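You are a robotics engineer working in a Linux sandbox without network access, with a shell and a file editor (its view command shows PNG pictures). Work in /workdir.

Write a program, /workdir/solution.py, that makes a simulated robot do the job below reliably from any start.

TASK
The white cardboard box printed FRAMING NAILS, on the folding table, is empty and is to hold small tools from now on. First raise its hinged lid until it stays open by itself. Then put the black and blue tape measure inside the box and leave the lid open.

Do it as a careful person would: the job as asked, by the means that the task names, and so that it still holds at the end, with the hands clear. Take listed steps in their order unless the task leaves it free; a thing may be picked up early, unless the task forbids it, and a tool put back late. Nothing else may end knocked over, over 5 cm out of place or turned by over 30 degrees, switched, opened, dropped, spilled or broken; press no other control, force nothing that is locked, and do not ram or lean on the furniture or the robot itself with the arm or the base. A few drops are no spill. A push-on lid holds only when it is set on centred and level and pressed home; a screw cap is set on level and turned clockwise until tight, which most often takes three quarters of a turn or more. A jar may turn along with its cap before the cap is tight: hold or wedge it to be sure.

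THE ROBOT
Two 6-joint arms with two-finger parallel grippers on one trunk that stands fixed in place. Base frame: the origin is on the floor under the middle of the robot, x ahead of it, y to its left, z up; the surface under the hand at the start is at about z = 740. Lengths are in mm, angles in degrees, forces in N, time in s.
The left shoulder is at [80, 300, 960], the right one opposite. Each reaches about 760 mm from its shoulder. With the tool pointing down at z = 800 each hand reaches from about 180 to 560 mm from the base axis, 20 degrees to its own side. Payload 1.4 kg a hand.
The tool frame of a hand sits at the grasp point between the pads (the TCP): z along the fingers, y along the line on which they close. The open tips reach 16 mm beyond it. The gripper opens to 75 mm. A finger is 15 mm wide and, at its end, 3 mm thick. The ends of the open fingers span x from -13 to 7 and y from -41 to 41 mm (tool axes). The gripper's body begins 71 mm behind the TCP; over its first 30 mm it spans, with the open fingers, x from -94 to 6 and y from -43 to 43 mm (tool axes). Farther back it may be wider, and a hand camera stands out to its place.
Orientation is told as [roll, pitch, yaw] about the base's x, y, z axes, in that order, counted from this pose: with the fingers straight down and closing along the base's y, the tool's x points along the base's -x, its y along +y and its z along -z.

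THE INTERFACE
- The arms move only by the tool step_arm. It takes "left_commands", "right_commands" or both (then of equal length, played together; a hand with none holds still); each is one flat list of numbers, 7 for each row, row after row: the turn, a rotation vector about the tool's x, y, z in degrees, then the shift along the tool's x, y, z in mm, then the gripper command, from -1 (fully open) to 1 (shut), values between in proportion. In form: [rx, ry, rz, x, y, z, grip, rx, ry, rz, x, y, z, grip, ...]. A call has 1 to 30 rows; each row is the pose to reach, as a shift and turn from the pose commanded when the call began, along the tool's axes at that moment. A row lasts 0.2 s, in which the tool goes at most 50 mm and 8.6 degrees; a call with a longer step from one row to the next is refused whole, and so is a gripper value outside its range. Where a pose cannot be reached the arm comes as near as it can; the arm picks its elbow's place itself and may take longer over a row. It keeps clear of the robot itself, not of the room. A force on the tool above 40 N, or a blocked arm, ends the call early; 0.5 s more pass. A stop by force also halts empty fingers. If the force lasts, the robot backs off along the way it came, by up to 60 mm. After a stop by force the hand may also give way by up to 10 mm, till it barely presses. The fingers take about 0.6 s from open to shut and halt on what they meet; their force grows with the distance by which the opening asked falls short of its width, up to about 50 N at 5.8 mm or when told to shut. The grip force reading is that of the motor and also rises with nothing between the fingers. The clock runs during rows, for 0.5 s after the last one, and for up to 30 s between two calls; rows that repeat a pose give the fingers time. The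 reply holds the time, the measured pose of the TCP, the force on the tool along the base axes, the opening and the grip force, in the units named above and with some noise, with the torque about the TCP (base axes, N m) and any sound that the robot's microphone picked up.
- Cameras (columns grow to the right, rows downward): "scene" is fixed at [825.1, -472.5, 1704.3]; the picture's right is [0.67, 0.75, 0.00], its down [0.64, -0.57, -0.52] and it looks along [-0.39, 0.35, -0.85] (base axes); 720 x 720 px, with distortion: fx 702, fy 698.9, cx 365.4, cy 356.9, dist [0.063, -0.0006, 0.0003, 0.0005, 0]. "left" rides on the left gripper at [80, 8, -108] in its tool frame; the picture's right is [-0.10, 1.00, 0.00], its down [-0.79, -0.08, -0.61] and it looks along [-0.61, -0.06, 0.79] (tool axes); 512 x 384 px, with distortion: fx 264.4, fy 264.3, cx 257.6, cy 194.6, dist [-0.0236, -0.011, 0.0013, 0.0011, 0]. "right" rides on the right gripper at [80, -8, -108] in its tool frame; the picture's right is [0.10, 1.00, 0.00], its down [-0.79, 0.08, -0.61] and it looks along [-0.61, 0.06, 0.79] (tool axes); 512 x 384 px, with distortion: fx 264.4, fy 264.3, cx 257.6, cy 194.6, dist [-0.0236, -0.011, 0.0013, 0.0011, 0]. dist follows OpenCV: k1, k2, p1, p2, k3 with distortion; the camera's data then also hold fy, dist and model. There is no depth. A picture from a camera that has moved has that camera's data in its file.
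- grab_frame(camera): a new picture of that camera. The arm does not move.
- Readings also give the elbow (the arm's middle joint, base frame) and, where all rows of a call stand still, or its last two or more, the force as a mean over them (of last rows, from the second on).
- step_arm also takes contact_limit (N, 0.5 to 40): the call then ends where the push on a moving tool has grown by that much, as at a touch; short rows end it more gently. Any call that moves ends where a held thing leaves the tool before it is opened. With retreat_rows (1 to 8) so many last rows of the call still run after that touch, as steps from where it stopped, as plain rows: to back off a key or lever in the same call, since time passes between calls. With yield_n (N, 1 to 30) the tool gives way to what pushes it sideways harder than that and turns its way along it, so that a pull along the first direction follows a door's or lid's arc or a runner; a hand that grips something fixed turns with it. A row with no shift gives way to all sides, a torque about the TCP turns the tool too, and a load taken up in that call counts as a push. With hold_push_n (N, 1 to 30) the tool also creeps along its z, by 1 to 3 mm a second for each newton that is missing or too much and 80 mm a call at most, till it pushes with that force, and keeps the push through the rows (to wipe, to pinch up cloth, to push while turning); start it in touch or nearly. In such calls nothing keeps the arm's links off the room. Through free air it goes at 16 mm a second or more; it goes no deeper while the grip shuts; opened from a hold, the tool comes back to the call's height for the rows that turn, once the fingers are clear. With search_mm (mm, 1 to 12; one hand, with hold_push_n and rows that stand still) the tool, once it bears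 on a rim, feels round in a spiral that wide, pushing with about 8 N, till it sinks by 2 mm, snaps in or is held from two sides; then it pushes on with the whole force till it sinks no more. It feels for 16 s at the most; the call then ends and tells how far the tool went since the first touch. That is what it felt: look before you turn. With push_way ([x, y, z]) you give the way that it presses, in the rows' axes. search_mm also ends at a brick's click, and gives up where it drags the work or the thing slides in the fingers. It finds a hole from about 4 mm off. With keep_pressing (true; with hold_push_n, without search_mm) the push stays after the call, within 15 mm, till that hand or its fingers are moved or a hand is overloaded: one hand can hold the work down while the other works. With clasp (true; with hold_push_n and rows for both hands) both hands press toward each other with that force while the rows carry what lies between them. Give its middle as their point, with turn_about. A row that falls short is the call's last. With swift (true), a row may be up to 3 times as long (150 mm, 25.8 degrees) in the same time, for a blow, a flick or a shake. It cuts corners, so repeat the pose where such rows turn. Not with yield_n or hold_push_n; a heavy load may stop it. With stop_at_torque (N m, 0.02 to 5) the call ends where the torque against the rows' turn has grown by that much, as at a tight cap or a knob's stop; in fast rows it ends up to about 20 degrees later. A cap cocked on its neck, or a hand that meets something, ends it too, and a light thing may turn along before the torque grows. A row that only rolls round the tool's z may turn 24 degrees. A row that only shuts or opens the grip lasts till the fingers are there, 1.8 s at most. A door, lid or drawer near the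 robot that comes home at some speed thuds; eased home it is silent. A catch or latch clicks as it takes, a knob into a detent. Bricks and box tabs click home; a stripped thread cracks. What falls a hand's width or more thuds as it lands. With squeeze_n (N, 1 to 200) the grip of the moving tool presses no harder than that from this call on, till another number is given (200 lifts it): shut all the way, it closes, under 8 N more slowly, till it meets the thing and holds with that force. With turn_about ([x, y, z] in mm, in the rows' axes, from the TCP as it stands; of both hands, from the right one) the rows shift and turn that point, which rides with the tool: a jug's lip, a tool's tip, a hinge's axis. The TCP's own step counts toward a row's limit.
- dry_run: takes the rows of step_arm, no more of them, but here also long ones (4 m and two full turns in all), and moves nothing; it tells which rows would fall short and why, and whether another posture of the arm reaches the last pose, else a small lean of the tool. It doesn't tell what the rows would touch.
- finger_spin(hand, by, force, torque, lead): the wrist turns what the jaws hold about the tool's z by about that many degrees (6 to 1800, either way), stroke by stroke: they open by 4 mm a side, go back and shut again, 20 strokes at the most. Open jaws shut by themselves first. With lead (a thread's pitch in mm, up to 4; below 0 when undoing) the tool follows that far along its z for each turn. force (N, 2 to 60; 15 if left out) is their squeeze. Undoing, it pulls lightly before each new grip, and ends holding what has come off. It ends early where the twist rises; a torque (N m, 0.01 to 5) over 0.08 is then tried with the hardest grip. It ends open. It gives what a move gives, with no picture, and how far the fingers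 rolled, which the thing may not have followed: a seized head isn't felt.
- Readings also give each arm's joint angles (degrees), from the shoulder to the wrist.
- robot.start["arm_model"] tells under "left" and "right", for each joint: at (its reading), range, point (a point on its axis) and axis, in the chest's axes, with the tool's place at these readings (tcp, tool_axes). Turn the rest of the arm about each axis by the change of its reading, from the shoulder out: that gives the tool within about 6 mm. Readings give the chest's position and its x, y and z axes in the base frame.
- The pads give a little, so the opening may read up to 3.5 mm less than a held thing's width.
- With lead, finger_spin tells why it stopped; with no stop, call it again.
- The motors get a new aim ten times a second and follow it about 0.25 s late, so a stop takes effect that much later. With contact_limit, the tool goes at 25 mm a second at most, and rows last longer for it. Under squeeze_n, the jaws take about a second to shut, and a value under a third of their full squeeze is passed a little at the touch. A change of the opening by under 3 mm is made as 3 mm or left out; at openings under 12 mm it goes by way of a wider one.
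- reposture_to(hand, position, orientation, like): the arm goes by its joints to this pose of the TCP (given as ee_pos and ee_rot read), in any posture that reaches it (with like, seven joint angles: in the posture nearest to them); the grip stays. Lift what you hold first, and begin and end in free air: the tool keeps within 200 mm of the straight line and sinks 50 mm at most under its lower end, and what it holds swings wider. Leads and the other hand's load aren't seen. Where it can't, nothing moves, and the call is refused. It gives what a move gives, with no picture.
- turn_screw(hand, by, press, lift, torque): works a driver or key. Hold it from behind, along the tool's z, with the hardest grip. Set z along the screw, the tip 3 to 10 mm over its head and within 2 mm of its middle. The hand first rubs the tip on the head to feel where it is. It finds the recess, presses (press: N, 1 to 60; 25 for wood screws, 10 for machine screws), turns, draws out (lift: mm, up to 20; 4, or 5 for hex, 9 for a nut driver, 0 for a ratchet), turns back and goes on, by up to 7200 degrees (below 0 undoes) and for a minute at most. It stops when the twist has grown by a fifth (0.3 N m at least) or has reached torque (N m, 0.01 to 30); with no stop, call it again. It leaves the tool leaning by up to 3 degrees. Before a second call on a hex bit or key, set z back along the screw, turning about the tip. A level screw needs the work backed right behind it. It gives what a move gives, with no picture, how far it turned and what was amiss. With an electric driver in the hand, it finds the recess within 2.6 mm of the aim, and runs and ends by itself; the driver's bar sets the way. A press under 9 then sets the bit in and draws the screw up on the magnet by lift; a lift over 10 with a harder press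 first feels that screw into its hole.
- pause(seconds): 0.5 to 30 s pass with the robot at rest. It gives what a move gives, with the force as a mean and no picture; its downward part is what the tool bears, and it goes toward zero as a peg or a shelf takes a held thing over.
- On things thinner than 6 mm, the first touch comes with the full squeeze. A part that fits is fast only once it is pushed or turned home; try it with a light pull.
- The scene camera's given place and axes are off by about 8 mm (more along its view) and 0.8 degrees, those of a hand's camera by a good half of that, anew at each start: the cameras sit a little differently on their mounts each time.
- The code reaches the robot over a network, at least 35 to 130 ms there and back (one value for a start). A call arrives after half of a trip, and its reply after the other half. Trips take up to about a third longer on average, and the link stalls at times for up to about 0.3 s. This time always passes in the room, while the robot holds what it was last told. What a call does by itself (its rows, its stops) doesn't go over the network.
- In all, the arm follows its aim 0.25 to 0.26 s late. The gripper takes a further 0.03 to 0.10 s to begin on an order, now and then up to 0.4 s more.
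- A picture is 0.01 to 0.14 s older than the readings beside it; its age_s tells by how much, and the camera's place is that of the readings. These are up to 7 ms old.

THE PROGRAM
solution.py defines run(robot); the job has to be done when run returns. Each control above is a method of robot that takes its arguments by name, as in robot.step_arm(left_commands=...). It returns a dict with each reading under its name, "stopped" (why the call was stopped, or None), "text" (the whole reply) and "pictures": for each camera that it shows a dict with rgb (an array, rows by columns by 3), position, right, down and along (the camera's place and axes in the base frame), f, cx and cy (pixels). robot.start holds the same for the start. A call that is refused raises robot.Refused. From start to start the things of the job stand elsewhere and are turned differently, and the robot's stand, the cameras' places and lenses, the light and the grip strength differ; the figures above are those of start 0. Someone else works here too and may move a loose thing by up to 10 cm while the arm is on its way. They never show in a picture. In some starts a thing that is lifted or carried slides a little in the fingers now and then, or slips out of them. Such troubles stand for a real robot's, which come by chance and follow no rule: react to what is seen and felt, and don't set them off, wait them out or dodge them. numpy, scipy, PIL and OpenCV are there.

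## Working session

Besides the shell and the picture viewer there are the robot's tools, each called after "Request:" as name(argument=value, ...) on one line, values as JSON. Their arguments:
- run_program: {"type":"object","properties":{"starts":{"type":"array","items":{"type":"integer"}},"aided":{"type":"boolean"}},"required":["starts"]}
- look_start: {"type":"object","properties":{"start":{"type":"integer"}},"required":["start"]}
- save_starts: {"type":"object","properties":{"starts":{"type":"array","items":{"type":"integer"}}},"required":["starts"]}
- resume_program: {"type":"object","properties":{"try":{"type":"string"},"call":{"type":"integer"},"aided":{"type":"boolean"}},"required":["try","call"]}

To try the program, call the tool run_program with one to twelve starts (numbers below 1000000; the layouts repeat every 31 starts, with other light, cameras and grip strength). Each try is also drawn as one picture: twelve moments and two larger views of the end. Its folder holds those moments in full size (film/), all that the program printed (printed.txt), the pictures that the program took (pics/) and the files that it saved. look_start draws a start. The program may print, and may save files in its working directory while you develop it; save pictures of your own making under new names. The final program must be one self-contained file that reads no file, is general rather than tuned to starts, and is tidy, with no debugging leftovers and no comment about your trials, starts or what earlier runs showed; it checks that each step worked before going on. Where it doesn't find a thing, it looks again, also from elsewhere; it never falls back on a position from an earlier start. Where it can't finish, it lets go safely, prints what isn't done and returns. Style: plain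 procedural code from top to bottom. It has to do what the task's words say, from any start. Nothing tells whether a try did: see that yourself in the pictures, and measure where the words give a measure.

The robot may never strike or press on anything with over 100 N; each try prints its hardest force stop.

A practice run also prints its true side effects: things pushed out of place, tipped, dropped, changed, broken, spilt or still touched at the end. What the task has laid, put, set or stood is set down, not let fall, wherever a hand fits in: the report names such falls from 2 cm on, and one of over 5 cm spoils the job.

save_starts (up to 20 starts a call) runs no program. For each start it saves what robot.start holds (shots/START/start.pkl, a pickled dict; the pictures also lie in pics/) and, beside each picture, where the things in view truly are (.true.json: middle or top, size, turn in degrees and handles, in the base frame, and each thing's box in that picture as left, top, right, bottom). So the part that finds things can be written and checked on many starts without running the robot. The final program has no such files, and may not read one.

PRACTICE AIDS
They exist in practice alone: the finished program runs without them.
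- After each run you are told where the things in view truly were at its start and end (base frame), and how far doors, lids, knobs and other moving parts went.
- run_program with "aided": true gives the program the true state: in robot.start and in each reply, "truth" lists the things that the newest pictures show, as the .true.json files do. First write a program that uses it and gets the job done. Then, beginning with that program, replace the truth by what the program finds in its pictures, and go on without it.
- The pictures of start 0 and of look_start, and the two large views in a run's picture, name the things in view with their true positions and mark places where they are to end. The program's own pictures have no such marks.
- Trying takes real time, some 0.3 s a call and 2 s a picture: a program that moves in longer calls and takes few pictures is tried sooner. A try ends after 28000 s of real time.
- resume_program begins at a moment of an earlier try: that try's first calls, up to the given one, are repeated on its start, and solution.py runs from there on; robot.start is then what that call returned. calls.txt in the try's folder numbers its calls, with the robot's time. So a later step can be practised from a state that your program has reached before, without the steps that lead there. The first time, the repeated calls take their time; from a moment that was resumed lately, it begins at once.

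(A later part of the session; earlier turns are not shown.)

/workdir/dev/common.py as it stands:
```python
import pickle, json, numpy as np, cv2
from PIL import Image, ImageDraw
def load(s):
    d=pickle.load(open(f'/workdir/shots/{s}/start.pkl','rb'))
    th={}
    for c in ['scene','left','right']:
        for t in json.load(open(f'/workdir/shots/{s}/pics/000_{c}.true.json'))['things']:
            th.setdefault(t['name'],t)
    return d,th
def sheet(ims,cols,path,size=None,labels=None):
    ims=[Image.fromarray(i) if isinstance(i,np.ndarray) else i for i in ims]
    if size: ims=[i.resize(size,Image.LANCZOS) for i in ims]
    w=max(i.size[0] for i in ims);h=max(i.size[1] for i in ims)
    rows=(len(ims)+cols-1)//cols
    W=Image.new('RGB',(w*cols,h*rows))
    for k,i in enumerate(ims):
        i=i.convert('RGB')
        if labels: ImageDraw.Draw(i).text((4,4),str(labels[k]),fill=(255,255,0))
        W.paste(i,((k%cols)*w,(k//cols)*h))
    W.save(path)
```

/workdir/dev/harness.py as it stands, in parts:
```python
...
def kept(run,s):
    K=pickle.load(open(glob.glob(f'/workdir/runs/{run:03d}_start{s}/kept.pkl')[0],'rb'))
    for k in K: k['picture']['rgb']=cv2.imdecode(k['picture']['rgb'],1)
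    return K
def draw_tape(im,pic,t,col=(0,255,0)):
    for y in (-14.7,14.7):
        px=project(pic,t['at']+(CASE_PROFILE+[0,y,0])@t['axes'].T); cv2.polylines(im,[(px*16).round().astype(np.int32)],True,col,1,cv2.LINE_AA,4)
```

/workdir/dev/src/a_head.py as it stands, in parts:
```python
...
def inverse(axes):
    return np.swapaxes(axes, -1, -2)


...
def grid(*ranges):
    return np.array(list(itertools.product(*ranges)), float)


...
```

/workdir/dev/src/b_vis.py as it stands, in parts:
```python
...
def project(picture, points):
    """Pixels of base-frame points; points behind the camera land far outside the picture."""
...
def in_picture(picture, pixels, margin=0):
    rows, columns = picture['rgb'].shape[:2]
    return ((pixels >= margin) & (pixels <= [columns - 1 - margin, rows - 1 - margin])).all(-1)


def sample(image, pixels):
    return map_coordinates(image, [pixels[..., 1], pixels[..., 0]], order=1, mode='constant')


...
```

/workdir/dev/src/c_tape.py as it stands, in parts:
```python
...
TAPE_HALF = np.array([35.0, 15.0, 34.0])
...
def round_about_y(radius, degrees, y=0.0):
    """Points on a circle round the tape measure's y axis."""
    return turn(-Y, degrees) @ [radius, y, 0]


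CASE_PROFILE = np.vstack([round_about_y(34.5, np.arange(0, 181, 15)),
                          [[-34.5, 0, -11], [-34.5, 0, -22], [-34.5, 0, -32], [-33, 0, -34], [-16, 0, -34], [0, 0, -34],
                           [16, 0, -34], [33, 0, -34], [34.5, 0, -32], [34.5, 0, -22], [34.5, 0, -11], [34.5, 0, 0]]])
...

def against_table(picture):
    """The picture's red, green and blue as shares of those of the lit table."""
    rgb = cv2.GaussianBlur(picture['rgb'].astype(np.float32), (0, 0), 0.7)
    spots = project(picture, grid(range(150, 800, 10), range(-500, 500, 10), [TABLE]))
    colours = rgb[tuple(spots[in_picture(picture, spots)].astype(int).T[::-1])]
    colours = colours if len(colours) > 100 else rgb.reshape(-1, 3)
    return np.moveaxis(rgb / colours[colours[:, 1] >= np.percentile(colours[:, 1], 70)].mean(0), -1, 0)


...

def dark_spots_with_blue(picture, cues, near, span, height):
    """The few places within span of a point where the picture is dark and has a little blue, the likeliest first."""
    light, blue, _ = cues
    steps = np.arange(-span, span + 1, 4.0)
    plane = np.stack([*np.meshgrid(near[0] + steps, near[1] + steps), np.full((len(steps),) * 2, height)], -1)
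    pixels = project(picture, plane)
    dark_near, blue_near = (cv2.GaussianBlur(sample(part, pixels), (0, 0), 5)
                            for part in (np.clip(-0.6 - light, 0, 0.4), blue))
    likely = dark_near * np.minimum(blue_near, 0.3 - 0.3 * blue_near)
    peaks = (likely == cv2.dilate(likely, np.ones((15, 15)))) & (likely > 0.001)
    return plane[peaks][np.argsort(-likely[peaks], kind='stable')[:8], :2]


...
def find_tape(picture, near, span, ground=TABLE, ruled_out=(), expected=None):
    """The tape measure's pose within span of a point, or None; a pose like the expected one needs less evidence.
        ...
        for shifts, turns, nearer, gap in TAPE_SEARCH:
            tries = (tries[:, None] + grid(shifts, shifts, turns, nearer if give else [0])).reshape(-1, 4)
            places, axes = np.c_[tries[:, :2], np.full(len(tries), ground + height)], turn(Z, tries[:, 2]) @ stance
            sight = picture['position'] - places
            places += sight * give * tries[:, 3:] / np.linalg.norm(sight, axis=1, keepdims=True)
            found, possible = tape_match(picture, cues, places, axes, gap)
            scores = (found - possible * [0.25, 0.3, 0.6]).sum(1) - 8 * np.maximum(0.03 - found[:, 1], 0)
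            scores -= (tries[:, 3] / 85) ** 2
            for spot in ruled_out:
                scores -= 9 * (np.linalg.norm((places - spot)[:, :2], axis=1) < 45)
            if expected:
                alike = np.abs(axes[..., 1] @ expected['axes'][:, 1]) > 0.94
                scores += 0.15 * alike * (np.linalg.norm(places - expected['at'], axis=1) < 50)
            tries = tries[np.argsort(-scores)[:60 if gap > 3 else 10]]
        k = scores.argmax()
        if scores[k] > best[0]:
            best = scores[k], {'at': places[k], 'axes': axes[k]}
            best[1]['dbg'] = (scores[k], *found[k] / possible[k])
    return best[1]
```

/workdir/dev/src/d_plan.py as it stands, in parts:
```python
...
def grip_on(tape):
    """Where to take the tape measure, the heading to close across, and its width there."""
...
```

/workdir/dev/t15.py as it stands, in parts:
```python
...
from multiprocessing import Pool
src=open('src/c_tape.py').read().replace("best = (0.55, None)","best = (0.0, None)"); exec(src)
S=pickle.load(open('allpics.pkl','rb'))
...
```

```bash
cd /workdir/dev; cat ../runs/030_start408/log.txt; cat src/b_vis.py
```

```text
  0.0 box err [-29. -17.] 0 lid 120 [97. 22.] | lid 119 shift [0. 0. 0.] 0 | tape [472.0, 128.0, 756.0] -45.0 90
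  0.0 tape err [-23. -11.  -1.] -0 w68 score 1.68
  0.0 left take 6.0 heading -45 tilt 8 lean 0 inside False
  0.0 tape err [  8. -23.  14.] 89 w68 score 1.48
 96.3 right take 4.7 heading 44 tilt 30 lean 0 inside True
 96.3 tape err [ 2. -4.  2.] 0 w68 score 1.42
114.2 left take 6.0 heading -44 tilt 8 lean 0 inside False
114.2 tape err [ 12. -21.  12.] 0 w68 score 1.66
114.2 tape err [  9. -22.   8.] 0 w68 score 1.53
114.2 tape err [  6. -22.   5.] 2 w68 score 1.51
141.1 left MISSED []
142.9 right take 7.8 heading 47 tilt 30 lean 0 inside True
142.9 tape err [ 2. -2.  2.] 3 w68 score 1.43
142.9 tape err [-6. -6. 10.] -77 w68 score 1.10
142.9 box err [-29. -17.] 0 lid 120 [97. 22.]
142.9 tape err [-23. -12.  -1.] -2 w68 score 1.69
142.9 right take 7.0 heading 43 tilt 30 lean 0 inside True
142.9 tape err [-5. -5.  8.] -78 w68 score 1.18
189.0 right take 6.0 heading 57 tilt 30 lean 0 inside True
189.0 tape err [ 2. -5.  5.] 5 w68 score 1.53
193.7 left take 8.0 heading 50 tilt 8 lean 0 inside False
193.7 tape err [ 12. -24.  11.] -0 w68 score 1.63
193.7 tape err [  9. -22.   2.] -60 w68 score 1.42
215.7 left take 6.0 heading 75 tilt 8 lean 0 inside False
215.7 tape err [ 13. -23.   3.] 2 w68 score 1.56
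215.7 box err [-29. -17.] 0 lid 120 [97. 22.]
215.7 tape err [-23. -11.  -1.] 0 w68 score 1.71
215.7 right take 7.0 heading 46 tilt 30 lean 0 inside True
215.7 tape err [-0. -1.  2.] 8 w68 score 1.18
215.7 tape err [-3. -8. 10.] -78 w68 score 1.13
245.0 right take 5.6 heading 56 tilt 30 lean 0 inside True
245.0 tape err [ 2. -6.  5.] 3 w68 score 1.54
250.6 left take 8.0 heading 48 tilt 8 lean 0 inside False
250.6 tape err [ 12. -25.  10.] 0 w68 score 1.61
250.6 tape err [  9. -24.   9.] 5 w68 score 1.42
250.6 tape err [  7. -22.   6.] -80 w68 score 1.37
275.0 right take 5.9 heading 55 tilt 30 lean 0 inside True
275.0 tape err [ 0. -3.  2.] 5 w68 score 1.40
275.0 box err [-29. -18.] 0 lid 120 [97. 22.]
275.0 tape err [-23. -11.  -1.] -0 w68 score 1.70
275.0 end debug: not found

# ---------------------------------------------------------------- pictures

def camera_axes(picture):
    return np.array([picture['right'], picture['down'], picture['along']], float).T


def seen_from(picture, origin, axes):
    """The picture with its camera's pose told in another frame."""
    return dict(picture, position=(picture['position'] - origin) @ axes,
                **{name: np.asarray(picture[name]) @ axes for name in ('right', 'down', 'along')})


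def project(picture, points):
    """Pixels of base-frame points; points behind the camera land far outside the picture."""
    local = (points - picture['position']) @ camera_axes(picture)
    depth = np.maximum(local[..., 2], 1e-3)
    x, y = local[..., 0] / depth, local[..., 1] / depth
    k1, k2, p1, p2, k3 = picture.get('dist', np.zeros(5))
    r2 = np.minimum(x * x + y * y, 2.0)
    gain = 1 + r2 * (k1 + r2 * (k2 + r2 * k3))
    u = (x * gain + np.clip(2 * p1 * x * y + p2 * (r2 + 2 * x * x), -1, 1)) * picture['f']
    v = (y * gain + np.clip(2 * p2 * x * y + p1 * (r2 + 2 * y * y), -1, 1)) * picture.get('fy', picture['f'])
    return np.clip(np.stack([u + picture['cx'], v + picture['cy']], -1), -9000, 9000)


def sight_lines(picture, pixels):
    """Unit vectors from the camera through the pixels."""
    lens = np.array([[picture['f'], 0, picture['cx']], [0, picture.get('fy', picture['f']), picture['cy']], [0, 0, 1]])
    flat = cv2.undistortPoints(np.reshape(pixels, (-1, 1, 2)).astype(float), lens,
                               np.asarray(picture.get('dist', np.zeros(5)), float))[:, 0]
    rays = np.c_[flat, np.ones(len(flat))] @ camera_axes(picture).T
    return (rays / np.linalg.norm(rays, axis=1, keepdims=True)).reshape(np.shape(pixels)[:-1] + (3,))


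def point_at_height(picture, pixels, height):
    """Where the lines of sight through the pixels meet a level plane."""
    rays = sight_lines(picture, pixels)
    return picture['position'] + rays * (height - picture['position'][2]) / np.minimum(rays[..., 2:], -1e-3)


def in_picture(picture, pixels, margin=0):
    rows, columns = picture['rgb'].shape[:2]
    return ((pixels >= margin) & (pixels <= [columns - 1 - margin, rows - 1 - margin])).all(-1)


def sample(image, pixels):
    return map_coordinates(image, [pixels[..., 1], pixels[..., 0]], order=1, mode='constant')


def ink_on_plane(picture, origin, axes, xs, ys):
    """The picture laid flat on a plane, as how much darker each spot is than the paper round it."""
    x, y = np.meshgrid(xs, ys)
    pixels = project(picture, origin + x[..., None] * axes[:, 0] + y[..., None] * axes[:, 1]).astype(np.float32)
    flat = cv2.remap(picture['rgb'][..., 0].astype(np.float32), pixels, None, cv2.INTER_LINEAR)
    size = 2 * int(7 / (xs[1] - xs[0])) + 1
    paper = cv2.morphologyEx(flat, cv2.MORPH_CLOSE, cv2.getStructuringElement(cv2.MORPH_ELLIPSE, (size, size)))
    return (paper - flat) / (paper + 8)


def correlate(image, pattern):
    """Normalised correlation at every shift, which blank parts of the image cannot win."""
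    pattern = pattern - pattern.mean()
    flat = np.full_like(pattern, 1 / pattern.size)
    spread = cv2.matchTemplate(image * image, flat, cv2.TM_CCORR) - cv2.matchTemplate(image, flat, cv2.TM_CCORR) ** 2
    return cv2.matchTemplate(image, pattern, cv2.TM_CCORR) / (pattern.size * pattern.std() * np.sqrt(spread + 0.002))


# ---------------------------------------------------------------- the hands' cameras

# The outline of an open finger as its hand's camera sees it, in the tool frame.
FINGER_OUTLINE = np.array([[-27, 38, -14], [-17.7, 38, 0], [-11.5, 38, 9], [-4, 38, 14.5], [6, 38, 16], [6, 40.6, 16],
                           [6, 42.9, 5], [6, 44.3, -5], [6, 48.8, -19]])
MOUNT_ERRORS = grid(*[np.arange(-14, 15)] * 3)


def finger_match(picture):
    """For each possible error of the camera's place on the hand, how well the open fingers' outline fits."""
    light = cv2.GaussianBlur(np.log(picture['rgb'][..., 0].astype(np.float32) + 8), (0, 0), 1.2)
    total = 0
    for side in (1, -1):
        corners = project(picture, FINGER_OUTLINE * [1, side, 1] + MOUNT_ERRORS[:, None])
        edges = np.diff(corners, axis=1)
        outward = 1.5 * side * edges[..., ::-1] * [1, -1] / np.linalg.norm(edges, axis=-1, keepdims=True)
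        for share in (0.25, 0.75):
            spots = corners[:, :-1] + share * edges
            contrast = sample(light, spots + outward) - sample(light, spots - outward)
            total += np.minimum(np.maximum(contrast, -0.5 * contrast), 0.5).mean(1) / 4
    return total


# ---------------------------------------------------------------- the lid's lettering

def search_lettering(picture, near, span, yaws):
    """The shut box whose lid matches the picture best within span of a point."""
    small = cv2.resize(LETTERING[:160, :234], None, fx=0.5, fy=0.5, interpolation=cv2.INTER_AREA)
    steps = np.arange(-span - 120, span + 121, 2.0)
    ink = ink_on_plane(picture, [near[0], near[1], TABLE + BOX_HEIGHT + LID_THICKNESS], np.eye(3), steps, steps)
    ink = cv2.GaussianBlur(ink, (0, 0), 1.0)
    best = (-1, None)
    for yaw in yaws:
        warp = cv2.getRotationMatrix2D((58.5, 40.0), -yaw, 1) + [[0, 0, 1.5], [0, 0, 20]]
        pattern = cv2.GaussianBlur(cv2.warpAffine(small, warp, (121, 121)), (0, 0), 1.0)
        _, score, _, (column, row) = cv2.minMaxLoc(correlate(ink, pattern))
        if score > best[0]:
            middle = np.array([near[0] + steps[column + 60], near[1] + steps[row + 60], TABLE + BOX_HEIGHT])
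            best = (score, {'at': middle - turn(Z, yaw) @ [0, BOX_DEPTH / 2, 0], 'yaw': float(yaw), 'lid': 0.0})
    return best[1]


def lettering_marks():
    """Spots of the lettering (column, row) that have edges both ways, so that they can be found again."""
    strength = cv2.cornerMinEigenVal(LETTERING, 19)
    marks = [(c, r) for c in range(27, 210, 10) for r in (28, 40, 53, 92, 108, 124)]
    return np.array([m for m in marks if strength[m[1], m[0]] > 0.12 * strength.max()])


MARKS = lettering_marks()
MARK_POINTS = np.c_[MARKS + 0.5 - [BOX_HALF_LENGTH, 0], np.full(len(MARKS), LID_THICKNESS)]


def match_marks(picture, origin, axes, span, half):
    """The marks that are found within span of where the lid's pose puts them, and their pixels."""
    pad = span + half
    xs, ys = np.arange(-pad, 235 + pad) + 0.5 - BOX_HALF_LENGTH, np.arange(-pad, 161 + pad) + 0.5
    ink = ink_on_plane(picture, origin + axes[:, 2] * LID_THICKNESS, axes, xs, ys)
    found, seen = [], []
    for point, (column, row) in zip(MARK_POINTS, MARKS):
        window = ink[row:row + 2 * pad + 1, column:column + 2 * pad + 1]
        patch = LETTERING[row - half:row + half + 1, column - half:column + half + 1]
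        scores = correlate(window, patch)
        _, score, _, (u, v) = cv2.minMaxLoc(scores)
        if score > 0.6 and 0 < u < 2 * span and 0 < v < 2 * span:
            peak = [(a - c) / (2 * (a + c - 2 * score) - 1e-6)
                    for a, c in (scores[v, [u - 1, u + 1]], scores[[v - 1, v + 1], u])]
            found.append(point)
            seen.append(point + [u - span + peak[0], v - span + peak[1], 0])
    return np.reshape(found, (-1, 3)), project(picture, origin + np.reshape(seen, (-1, 3)) @ axes.T)


def fit_lettering(picture, origin, axes, span):
    """The pose of the lid as this camera sees it, from a rough one, and how many marks agree with it."""
    start_origin, start_axes, eye = origin, axes, np.asarray(picture['position'])

    def moved(change):
        swing = Rotation.from_rotvec(change[:3], degrees=True).as_matrix()
        return eye + swing @ (start_origin - eye) + change[3:], swing @ start_axes

    def misses(change):
        at, turned = moved(change)
        return project(picture, at + points @ turned.T) - pixels

    change = np.zeros(6)
    for reach, half in ((span, 20), (15, 16), (7, 12), (4, 12)):
        points, pixels = match_marks(picture, origin, axes, reach, half)
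        if len(points) >= 5 and reach > 10:
            seen = point_at_height(seen_from(picture, origin, axes), pixels, LID_THICKNESS)[:, :2].astype(np.float32)
            agree = cv2.estimateAffine2D(points[:, :2].astype(np.float32), seen, ransacReprojThreshold=3.0)[1][:, 0] > 0
            points, pixels = points[agree], pixels[agree]
        if len(points) < 5:
            return 0, origin, axes
        change = least_squares(lambda c: np.r_[misses(c).ravel(), c[:3] / 8, c[3:] / 60], change, loss='soft_l1').x
        origin, axes = moved(change)
    return int((np.linalg.norm(misses(change), axis=1) < 1.2).sum()), origin, axes


def read_lid_from_hand(picture, box):
    """Like fit_lettering, for a hand's camera, whose aim is known only within some degrees."""
    eye, best = np.asarray(picture['position']), (0, None, None)
    for lean in ([0, 0, 0], [4, 0, 0], [-4, 0, 0], [0, 4, 0], [0, -4, 0]):
        swing = Rotation.from_rotvec(lean, degrees=True).as_matrix()
        fit = fit_lettering(picture, eye + swing @ (box['at'] - eye), swing @ lid_axes(box), 40)
        best = max(best, fit, key=lambda f: f[0])
        if best[0] >= 35:
            break
    return best
```

```bash
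cd /workdir/dev; cat harness.py | head -60; python - <<'E'
import glob,pickle
for f in sorted(glob.glob('/workdir/runs/*/kept.pkl')):
    try: k=pickle.load(open(f,'rb'))
    except Exception as e: print(f,e); continue
    n=[e['camera'] for e in k if (e['truth'].get('tape measure') or {}).get('tilt',0)>60]
    if n: print(f.split('/')[-2],len(k),{c:n.count(c) for c in set(n)})
k=pickle.load(open('/workdir/runs/030_start408/kept.pkl','rb'))
print(k[-1]['truth']['tape measure'])
E
cat ../runs/028_start333/calls.txt | awk '{printf "%s:%s:%s ", $1,$2,substr($4,1,1)}'; ls ../runs/028_start333/pics/*.png | xargs -n1 basename | tr '\n' ' '
```

```text
from common import *
import time,glob
exec(''.join(open(f).read() for f in sorted(glob.glob('/workdir/dev/src/[a-f]_*.py'))))
from lib0 import pose_of
def truebox(th,lid=0):
    l=th['framing nail box lid']; piv=np.array(l['pivot']); out=np.array(l['handles'][0])-piv; ax=l['axis']
    return {'at':piv,'yaw':np.degrees(np.arctan2(ax[1],ax[0])),'lid':lid}
def clutter(th):
    # true clutter, completed from the fixed furniture layout
    ref=load(0)[1]; extra=load(16)[1]; e21=load(21)[1]
    def T(t): 
        M=np.eye(4); M[:3,:3]=turn(Z,t['yaw']); M[:3,3]=t['centre']; return M
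    allt={n:(T(t),t['size']) for n,t in ref.items() if 'size' in t}
    for src,via in ((extra,'blue water beaker'),(e21,'black tool case')):
        G=T(ref[via])@np.linalg.inv(T(src[via]))
        for n,t in src.items():
            if 'size' in t and n not in allt: allt[n]=(G@T(t),t['size'])
    via=[n for n in ('hammer','blue water beaker','black tool case') if n in th][0]
    G=T(th[via])@np.linalg.inv(allt[via][0]); out={}
    for n,(M,sz) in allt.items():
        if n in('tape measure','framing nail box') or 'screw'==n[-5:]: continue
        M=G@M; h=np.array(sz)/2
        if n=='black tool case': M[2,3]+=15; h[2]+=15
        out[n]=block(M[:3,3],[0,0,h[2]-20],rounding=55) if 'beaker' in n else block(M[:3,3],h,M[:3,:3])
    return out
def mount(d,h):
    p,R=pose_of(d,h); pic=d['pictures'][h]
    return dict(pic,position=(pic['position']-p)@R,**{n:pic[n]@R for n in('right','down','along')})
def trueworld(s):
    d,th=load(s); t=th['tape measure']; cl=clutter(th)
    w={'box':truebox(th),'tape':{'at':np.array(t['centre']),'axes':turn(Z,t['yaw']),'ground':TABLE},'holder':None,'missed':[],'tall':[(1000,gaps(CELLS+100*Z,0,[cl['blue water beaker']]).clip(0)),(945,gaps(CELLS+100*Z,0,[cl['black tool case']]).clip(0))],'mount':{h:mount(d,h) for h in HANDS},
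       'pose':{h:arm_frames(h,np.array([sw,-25,115,55,0,0.]))[:2] for h,sw in (('left',45),('right',-45))}}
    return w,cl,d,th
def kept(run,s):
    K=pickle.load(open(glob.glob(f'/workdir/runs/{run:03d}_start{s}/kept.pkl')[0],'rb'))
    for k in K: k['picture']['rgb']=cv2.imdecode(k['picture']['rgb'],1)
    return K
def draw_tape(im,pic,t,col=(0,255,0)):
    for y in (-14.7,14.7):
        px=project(pic,t['at']+(CASE_PROFILE+[0,y,0])@t['axes'].T); cv2.polylines(im,[(px*16).round().astype(np.int32)],True,col,1,cv2.LINE_AA,4)
011_start37 23 {'right': 3, 'left': 4, 'scene': 5}
011_start41 14 {'right': 2, 'scene': 1}
012_start57 18 {'right': 4, 'scene': 3}
017_start107 28 {'right': 4, 'left': 4, 'scene': 5}
021_start204 26 {'left': 6, 'scene': 3}
029_start408 21 {'right': 14, 'left': 6, 'scene': 1}
030_start408 28 {'right': 11, 'left': 12, 'scene': 5}
{'name': 'tape measure', 'centre': [472.0, 128.0, 756.0], 'size': [72.0, 32.0, 67.0], 'yaw': -45.0, 'tilt': 90, 'foot_top_z': [740.0, 772.0]}
1:2.8:s 2:2.9:g 3:6.2:s 4:6.2:g 5:9.2:s 6:9.2:g 7:12.6:s 8:12.7:g 9:12.8:g 10:24.4:s 11:24.4:g 12:24.7:g 13:26.7:s 14:27.9:s 15:28.0:g 16:29.9:s 17:36.3:s 18:37.4:s 19:44.3:s 20:45.3:s 21:45.4:g 22:52.3:s 23:52.3:g 24:54.5:s 25:54.5:g 26:57.8:s 27:59.4:s 28:61.8:s 29:64.4:s 30:66.5:s 31:70.2:s 32:70.3:g 33:76.5:s 34:76.6:g 35:78.7:s 36:78.7:g 37:80.7:s 38:80.8:g 39:83.4:s 40:84.9:s 41:87.4:s 42:94.3:s 43:96.7:s 44:96.7:g 45:99.3:s 46:101.2:s 47:101.9:s 48:102.7:s 49:103.5:s 50:104.3:s 51:106.3:s 52:108.7:s 53:110.0:s 54:110.1:g 55:118.0:s 56:118.9:s 57:119.0:g 58:128.0:s 59:128.8:s 60:128.9:g 61:131.1:s 62:131.2:g 63:133.2:s 64:133.3:g 65:135.7:s 66:142.1:s 67:147.8:s 68:147.8:g 69:150.3:s 70:150.3:g 71:152.3:s 72:152.4:g 73:155.0:s 74:156.5:s 75:158.4:s 76:160.3:s 77:160.3:g 78:163.0:s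 79:165.0:s 80:165.8:s 81:166.8:s 82:167.9:s 83:168.8:s 84:169.6:s 85:171.1:s 86:173.5:s 87:174.6:s 88:175.4:s 89:175.5:g 90:182.3:s 91:182.4:g 92:191.2:s 93:191.3:g 94:193.4:s 95:193.5:g 96:195.4:s 97:195.5:g 98:198.1:s 99:199.7:s 100:201.5:s 101:206.6:s 102:207.4:s 103:207.4:g 104:213.1:s 105:213.8:s 106:214.6:s 107:215.4:s 108:216.1:s 109:217.8:s 110:220.3:s 111:222.0:s 112:222.1:g 113:228.9:s 114:229.0:g 000_left.png 000_right.png 000_scene.png 002_right.png 005_right.png 007_left.png 010_left.png 011_scene.png 014_left.png 015_scene.png 018_scene.png 026_scene.png 029_left.png 031_left.png 041_scene.png 044_left.png 046_left.png 048_left.png 056_scene.png 068_left.png 072_scene.png 076_right.png 078_right.png 080_right.png 086_left.png 088_left.png 090_left.png 096_scene.png 109_left.png 112_scene.png 114_right.png 117_right.png 119_right.png 126_scene.png 136_right.png 138_scene.png 
```

View /workdir/runs/028_start333/film.png

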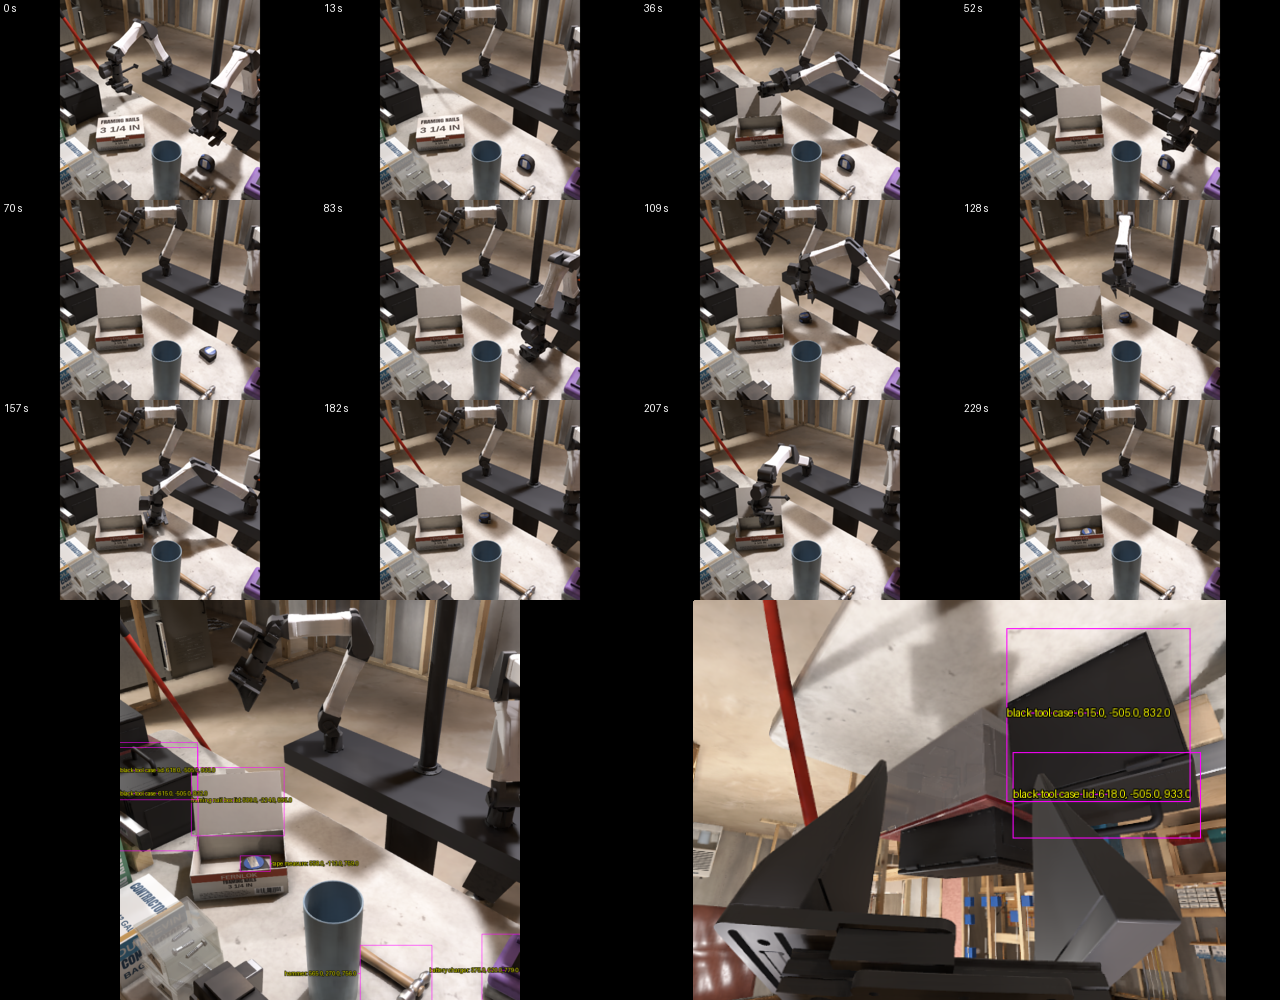

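```bash
cd /workdir/dev; cat > u1.py <<'E'
from harness import *
import sys
tiles=[]
for run,s in ((30,408),(17,107),(11,37),(21,204)):
    for i,k in enumerate(kept(run,s)):
        t=k['truth'].get('tape measure')
        if not t or t['tilt']<60 or k['camera']=='scene': continue
        pic=k['picture']; c=np.array(t['centre'])
        if not in_picture(pic,project(pic,c),20): continue
        f=find_tape(pic,c,130,c[2]-16)
        px=project(pic,f['at'] if f else c); im=cv2.resize(pic['rgb'],None,fx=2,fy=2,interpolation=cv2.INTER_CUBIC)
        big=dict(pic,f=pic['f']*2,fy=pic['fy']*2,cx=pic['cx']*2+.5,cy=pic['cy']*2+.5)
        if f: draw_tape(im,big,f)
        im=cv2.copyMakeBorder(im,150,150,150,150,0); u,v=(px*2).astype(int)
        im=im[v:v+300,u:u+300].copy()
        e='%.0f %.2f'%((grip_on(f)[1]-t['yaw']+90)%180-90,f['dbg'][0]) if f else 'None'
        cv2.putText(im,f'{s}/{i} {e}',(3,16),0,.55,(255,255,0),1); tiles.append(im[...,::-1])
print(len(tiles)); tiles=tiles[:30]
while len(tiles)%6: tiles.append(tiles[0]*0)
cv2.imwrite('z.png',np.vstack([np.hstack(tiles[i:i+6]) for i in range(0,len(tiles),6)]))
E
OMP_NUM_THREADS=1 python u1.py
```

```text
41
```

View /workdir/dev/z.png

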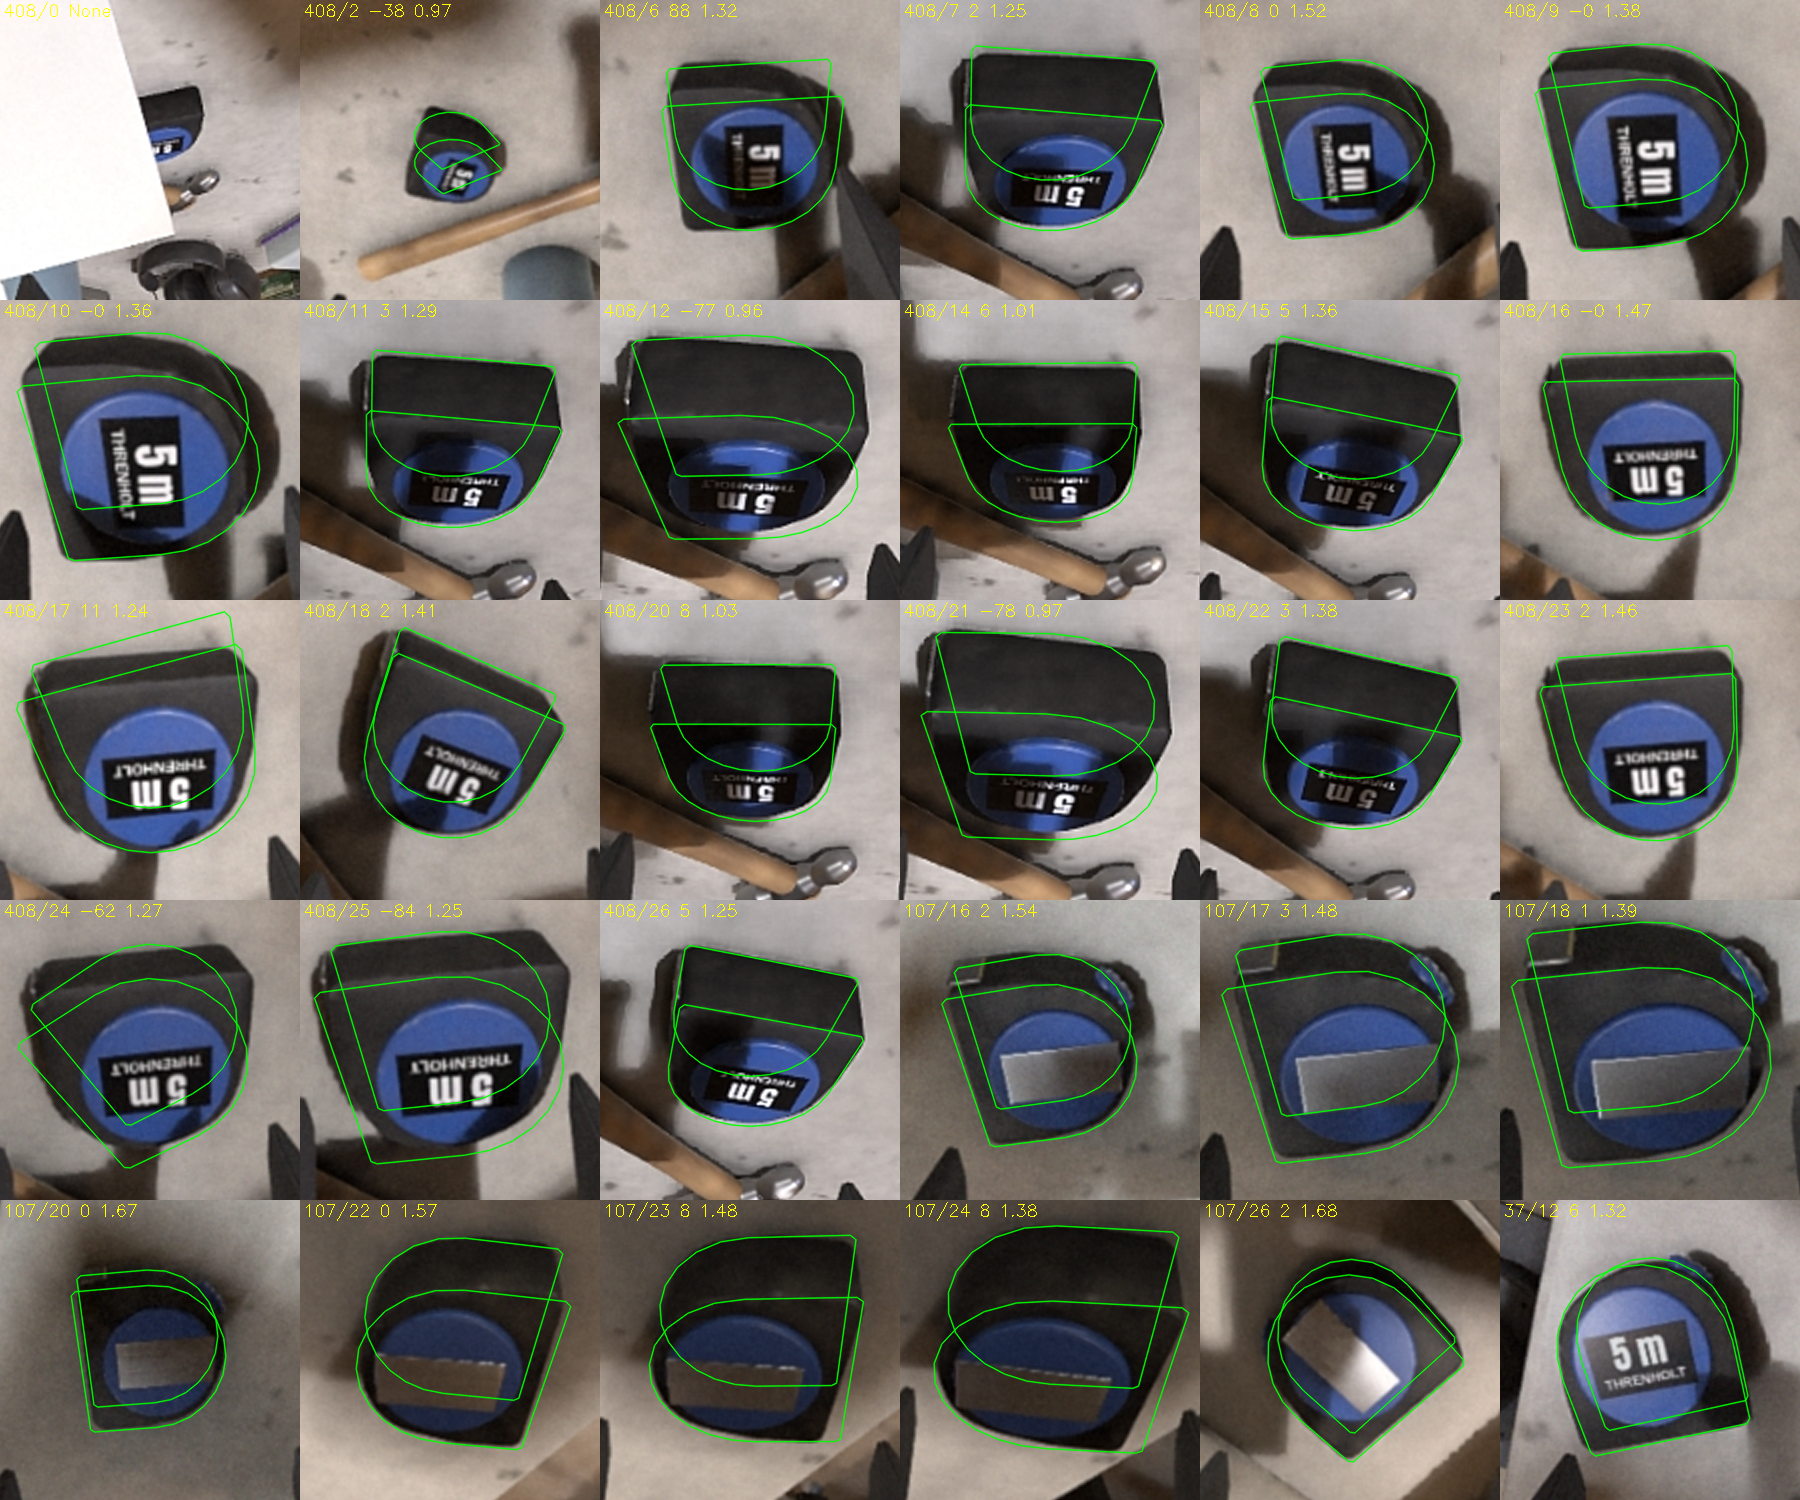

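```bash
cd /workdir/dev; python - <<'E'
p='src/c_tape.py'; s=open(p).read()
s=s.replace('''

def against_table(picture):''','''# Spots on those discs that are not blue: on the label of one side and on the belt clip of the other.
COVERED = np.vstack([grid((-15, 15), [-17], (-7, 0, 7)), grid((-5, 0, 5), [19], (-13, 18))])


def against_table(picture):''')
s=s.replace('''def dark_spots_with_blue(''','''def face_match(picture, blue, places, axes, gap):
    """For each pose of a lying tape measure, how well the disc on top fits; shadows leave that as it is."""
    side = np.sign(axes[0, 2, 1])
    rings = [round_about_y(25 + off, np.arange(0, 360, 15), 17 * side) for off in (-gap, gap)]
    inner, outer, covered = (sample(blue, project(picture, places[:, None] + spots @ inverse(axes))).mean(1)
                             for spots in (*rings, COVERED[COVERED[:, 1] * side > 0]))
    return inner - outer - covered - 0.3


def dark_spots_with_blue(''')
s=s.replace('''            for spot in ruled_out:
''','''            if height < TAPE_HALF[2]:
                scores += face_match(picture, cues[1], places, axes, gap)
            for spot in ruled_out:
''')
s=s.replace('''                alike = np.abs(axes[..., 1] @ expected['axes'][:, 1]) > 0.94
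''','''                alike = np.abs((axes * expected['axes']).sum(1)).min(1) > 0.94
''')
open(p,'w').write(s)
E
OMP_NUM_THREADS=1 python u1.py
```

```text
41
```

View /workdir/dev/z.png

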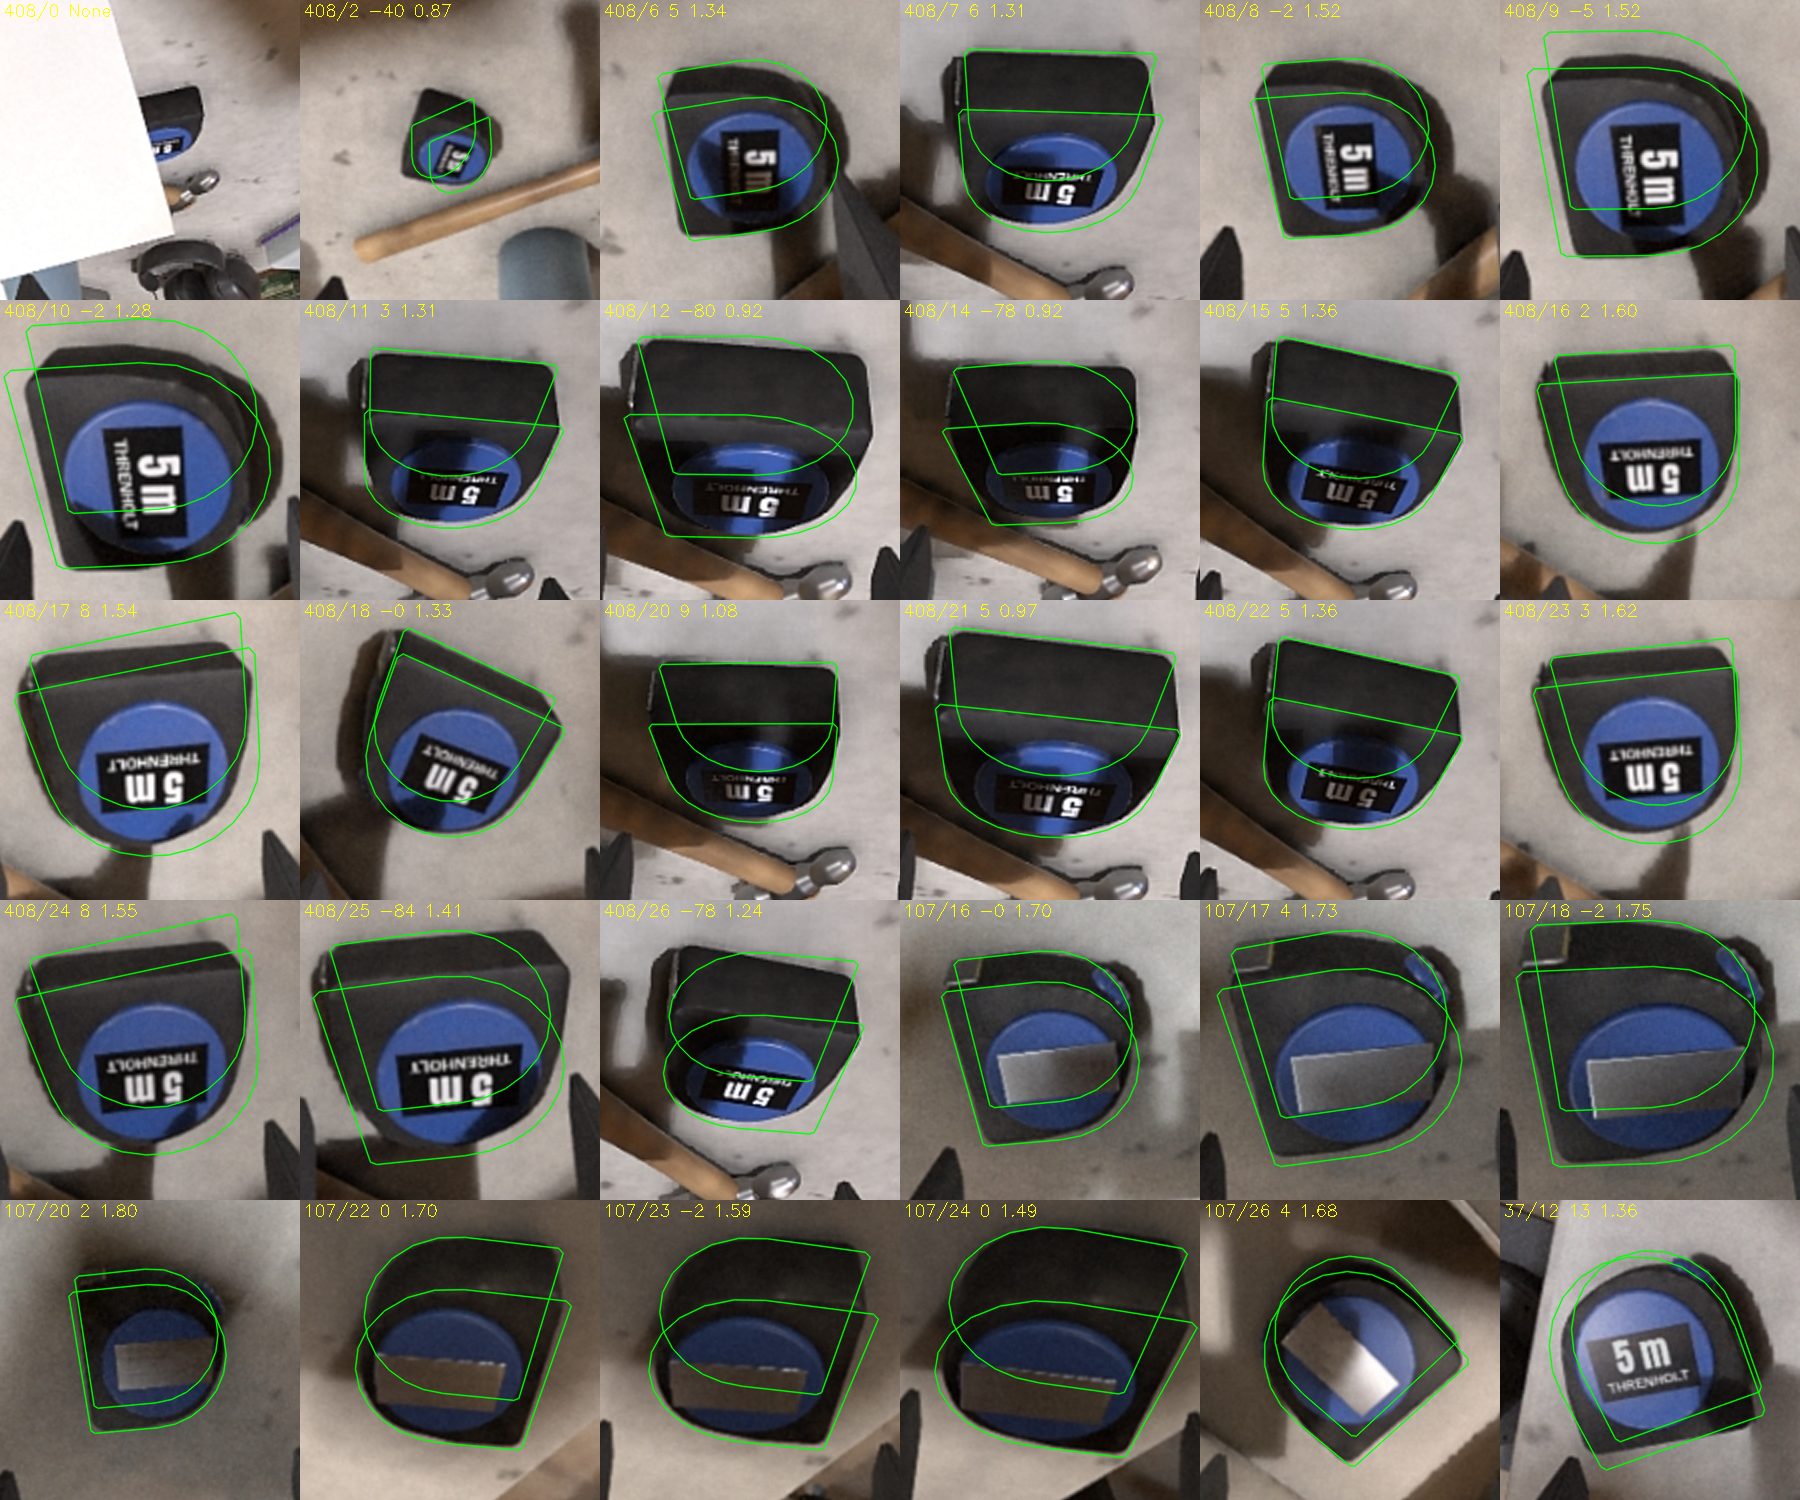

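```bash
cd /workdir/dev; cat > u2.py <<'E'
from harness import *
face_match=lambda *a:0
tiles=[]
xs=np.arange(-45,45,0.3)
for run,s,idx in ((30,408,(7,8,9,10,16,18,23)),(17,107,(16,17,18,20,26)),(11,37,(12,13,14))):
    K=kept(run,s)
    for i in idx:
        k=K[i]; t=k['truth'].get('tape measure'); pic=k['picture']; c=np.array(t['centre'])
        f=find_tape(pic,c,130,c[2]-16)
        if not f or abs(f['axes'][2,1])<.5: continue
        side=np.sign(f['axes'][2,1]); x,z=np.meshgrid(xs,-xs)
        px=project(pic,f['at']+np.stack([x,0*x+15.5*side,z],-1)@f['axes'].T).astype(np.float32)
        im=cv2.remap(pic['rgb'],px,None,cv2.INTER_CUBIC); im=(255*(im/255.)**.6).astype(np.uint8)
        to=lambda p:np.c_[(p[:,0]+45)/.3,(45-p[:,2])/.3].round().astype(np.int32)
        cv2.polylines(im,[to(CASE_PROFILE)],True,(0,255,0),1); cv2.polylines(im,[to(round_about_y(25,np.arange(0,360,10)))],True,(255,0,0),1)
        for p in to(COVERED[COVERED[:,1]*side>0]): cv2.circle(im,tuple(map(int,p)),2,(255,255,0),-1)
        cv2.putText(im,f'{s}/{i} {side}',(3,16),0,.55,(255,255,0),1); tiles.append(im[...,::-1])
while len(tiles)%5: tiles.append(tiles[0]*0)
cv2.imwrite('z.png',np.vstack([np.hstack(tiles[i:i+5]) for i in range(0,len(tiles),5)]))
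E
OMP_NUM_THREADS=1 python u2.py
```

```text
(no output)
```

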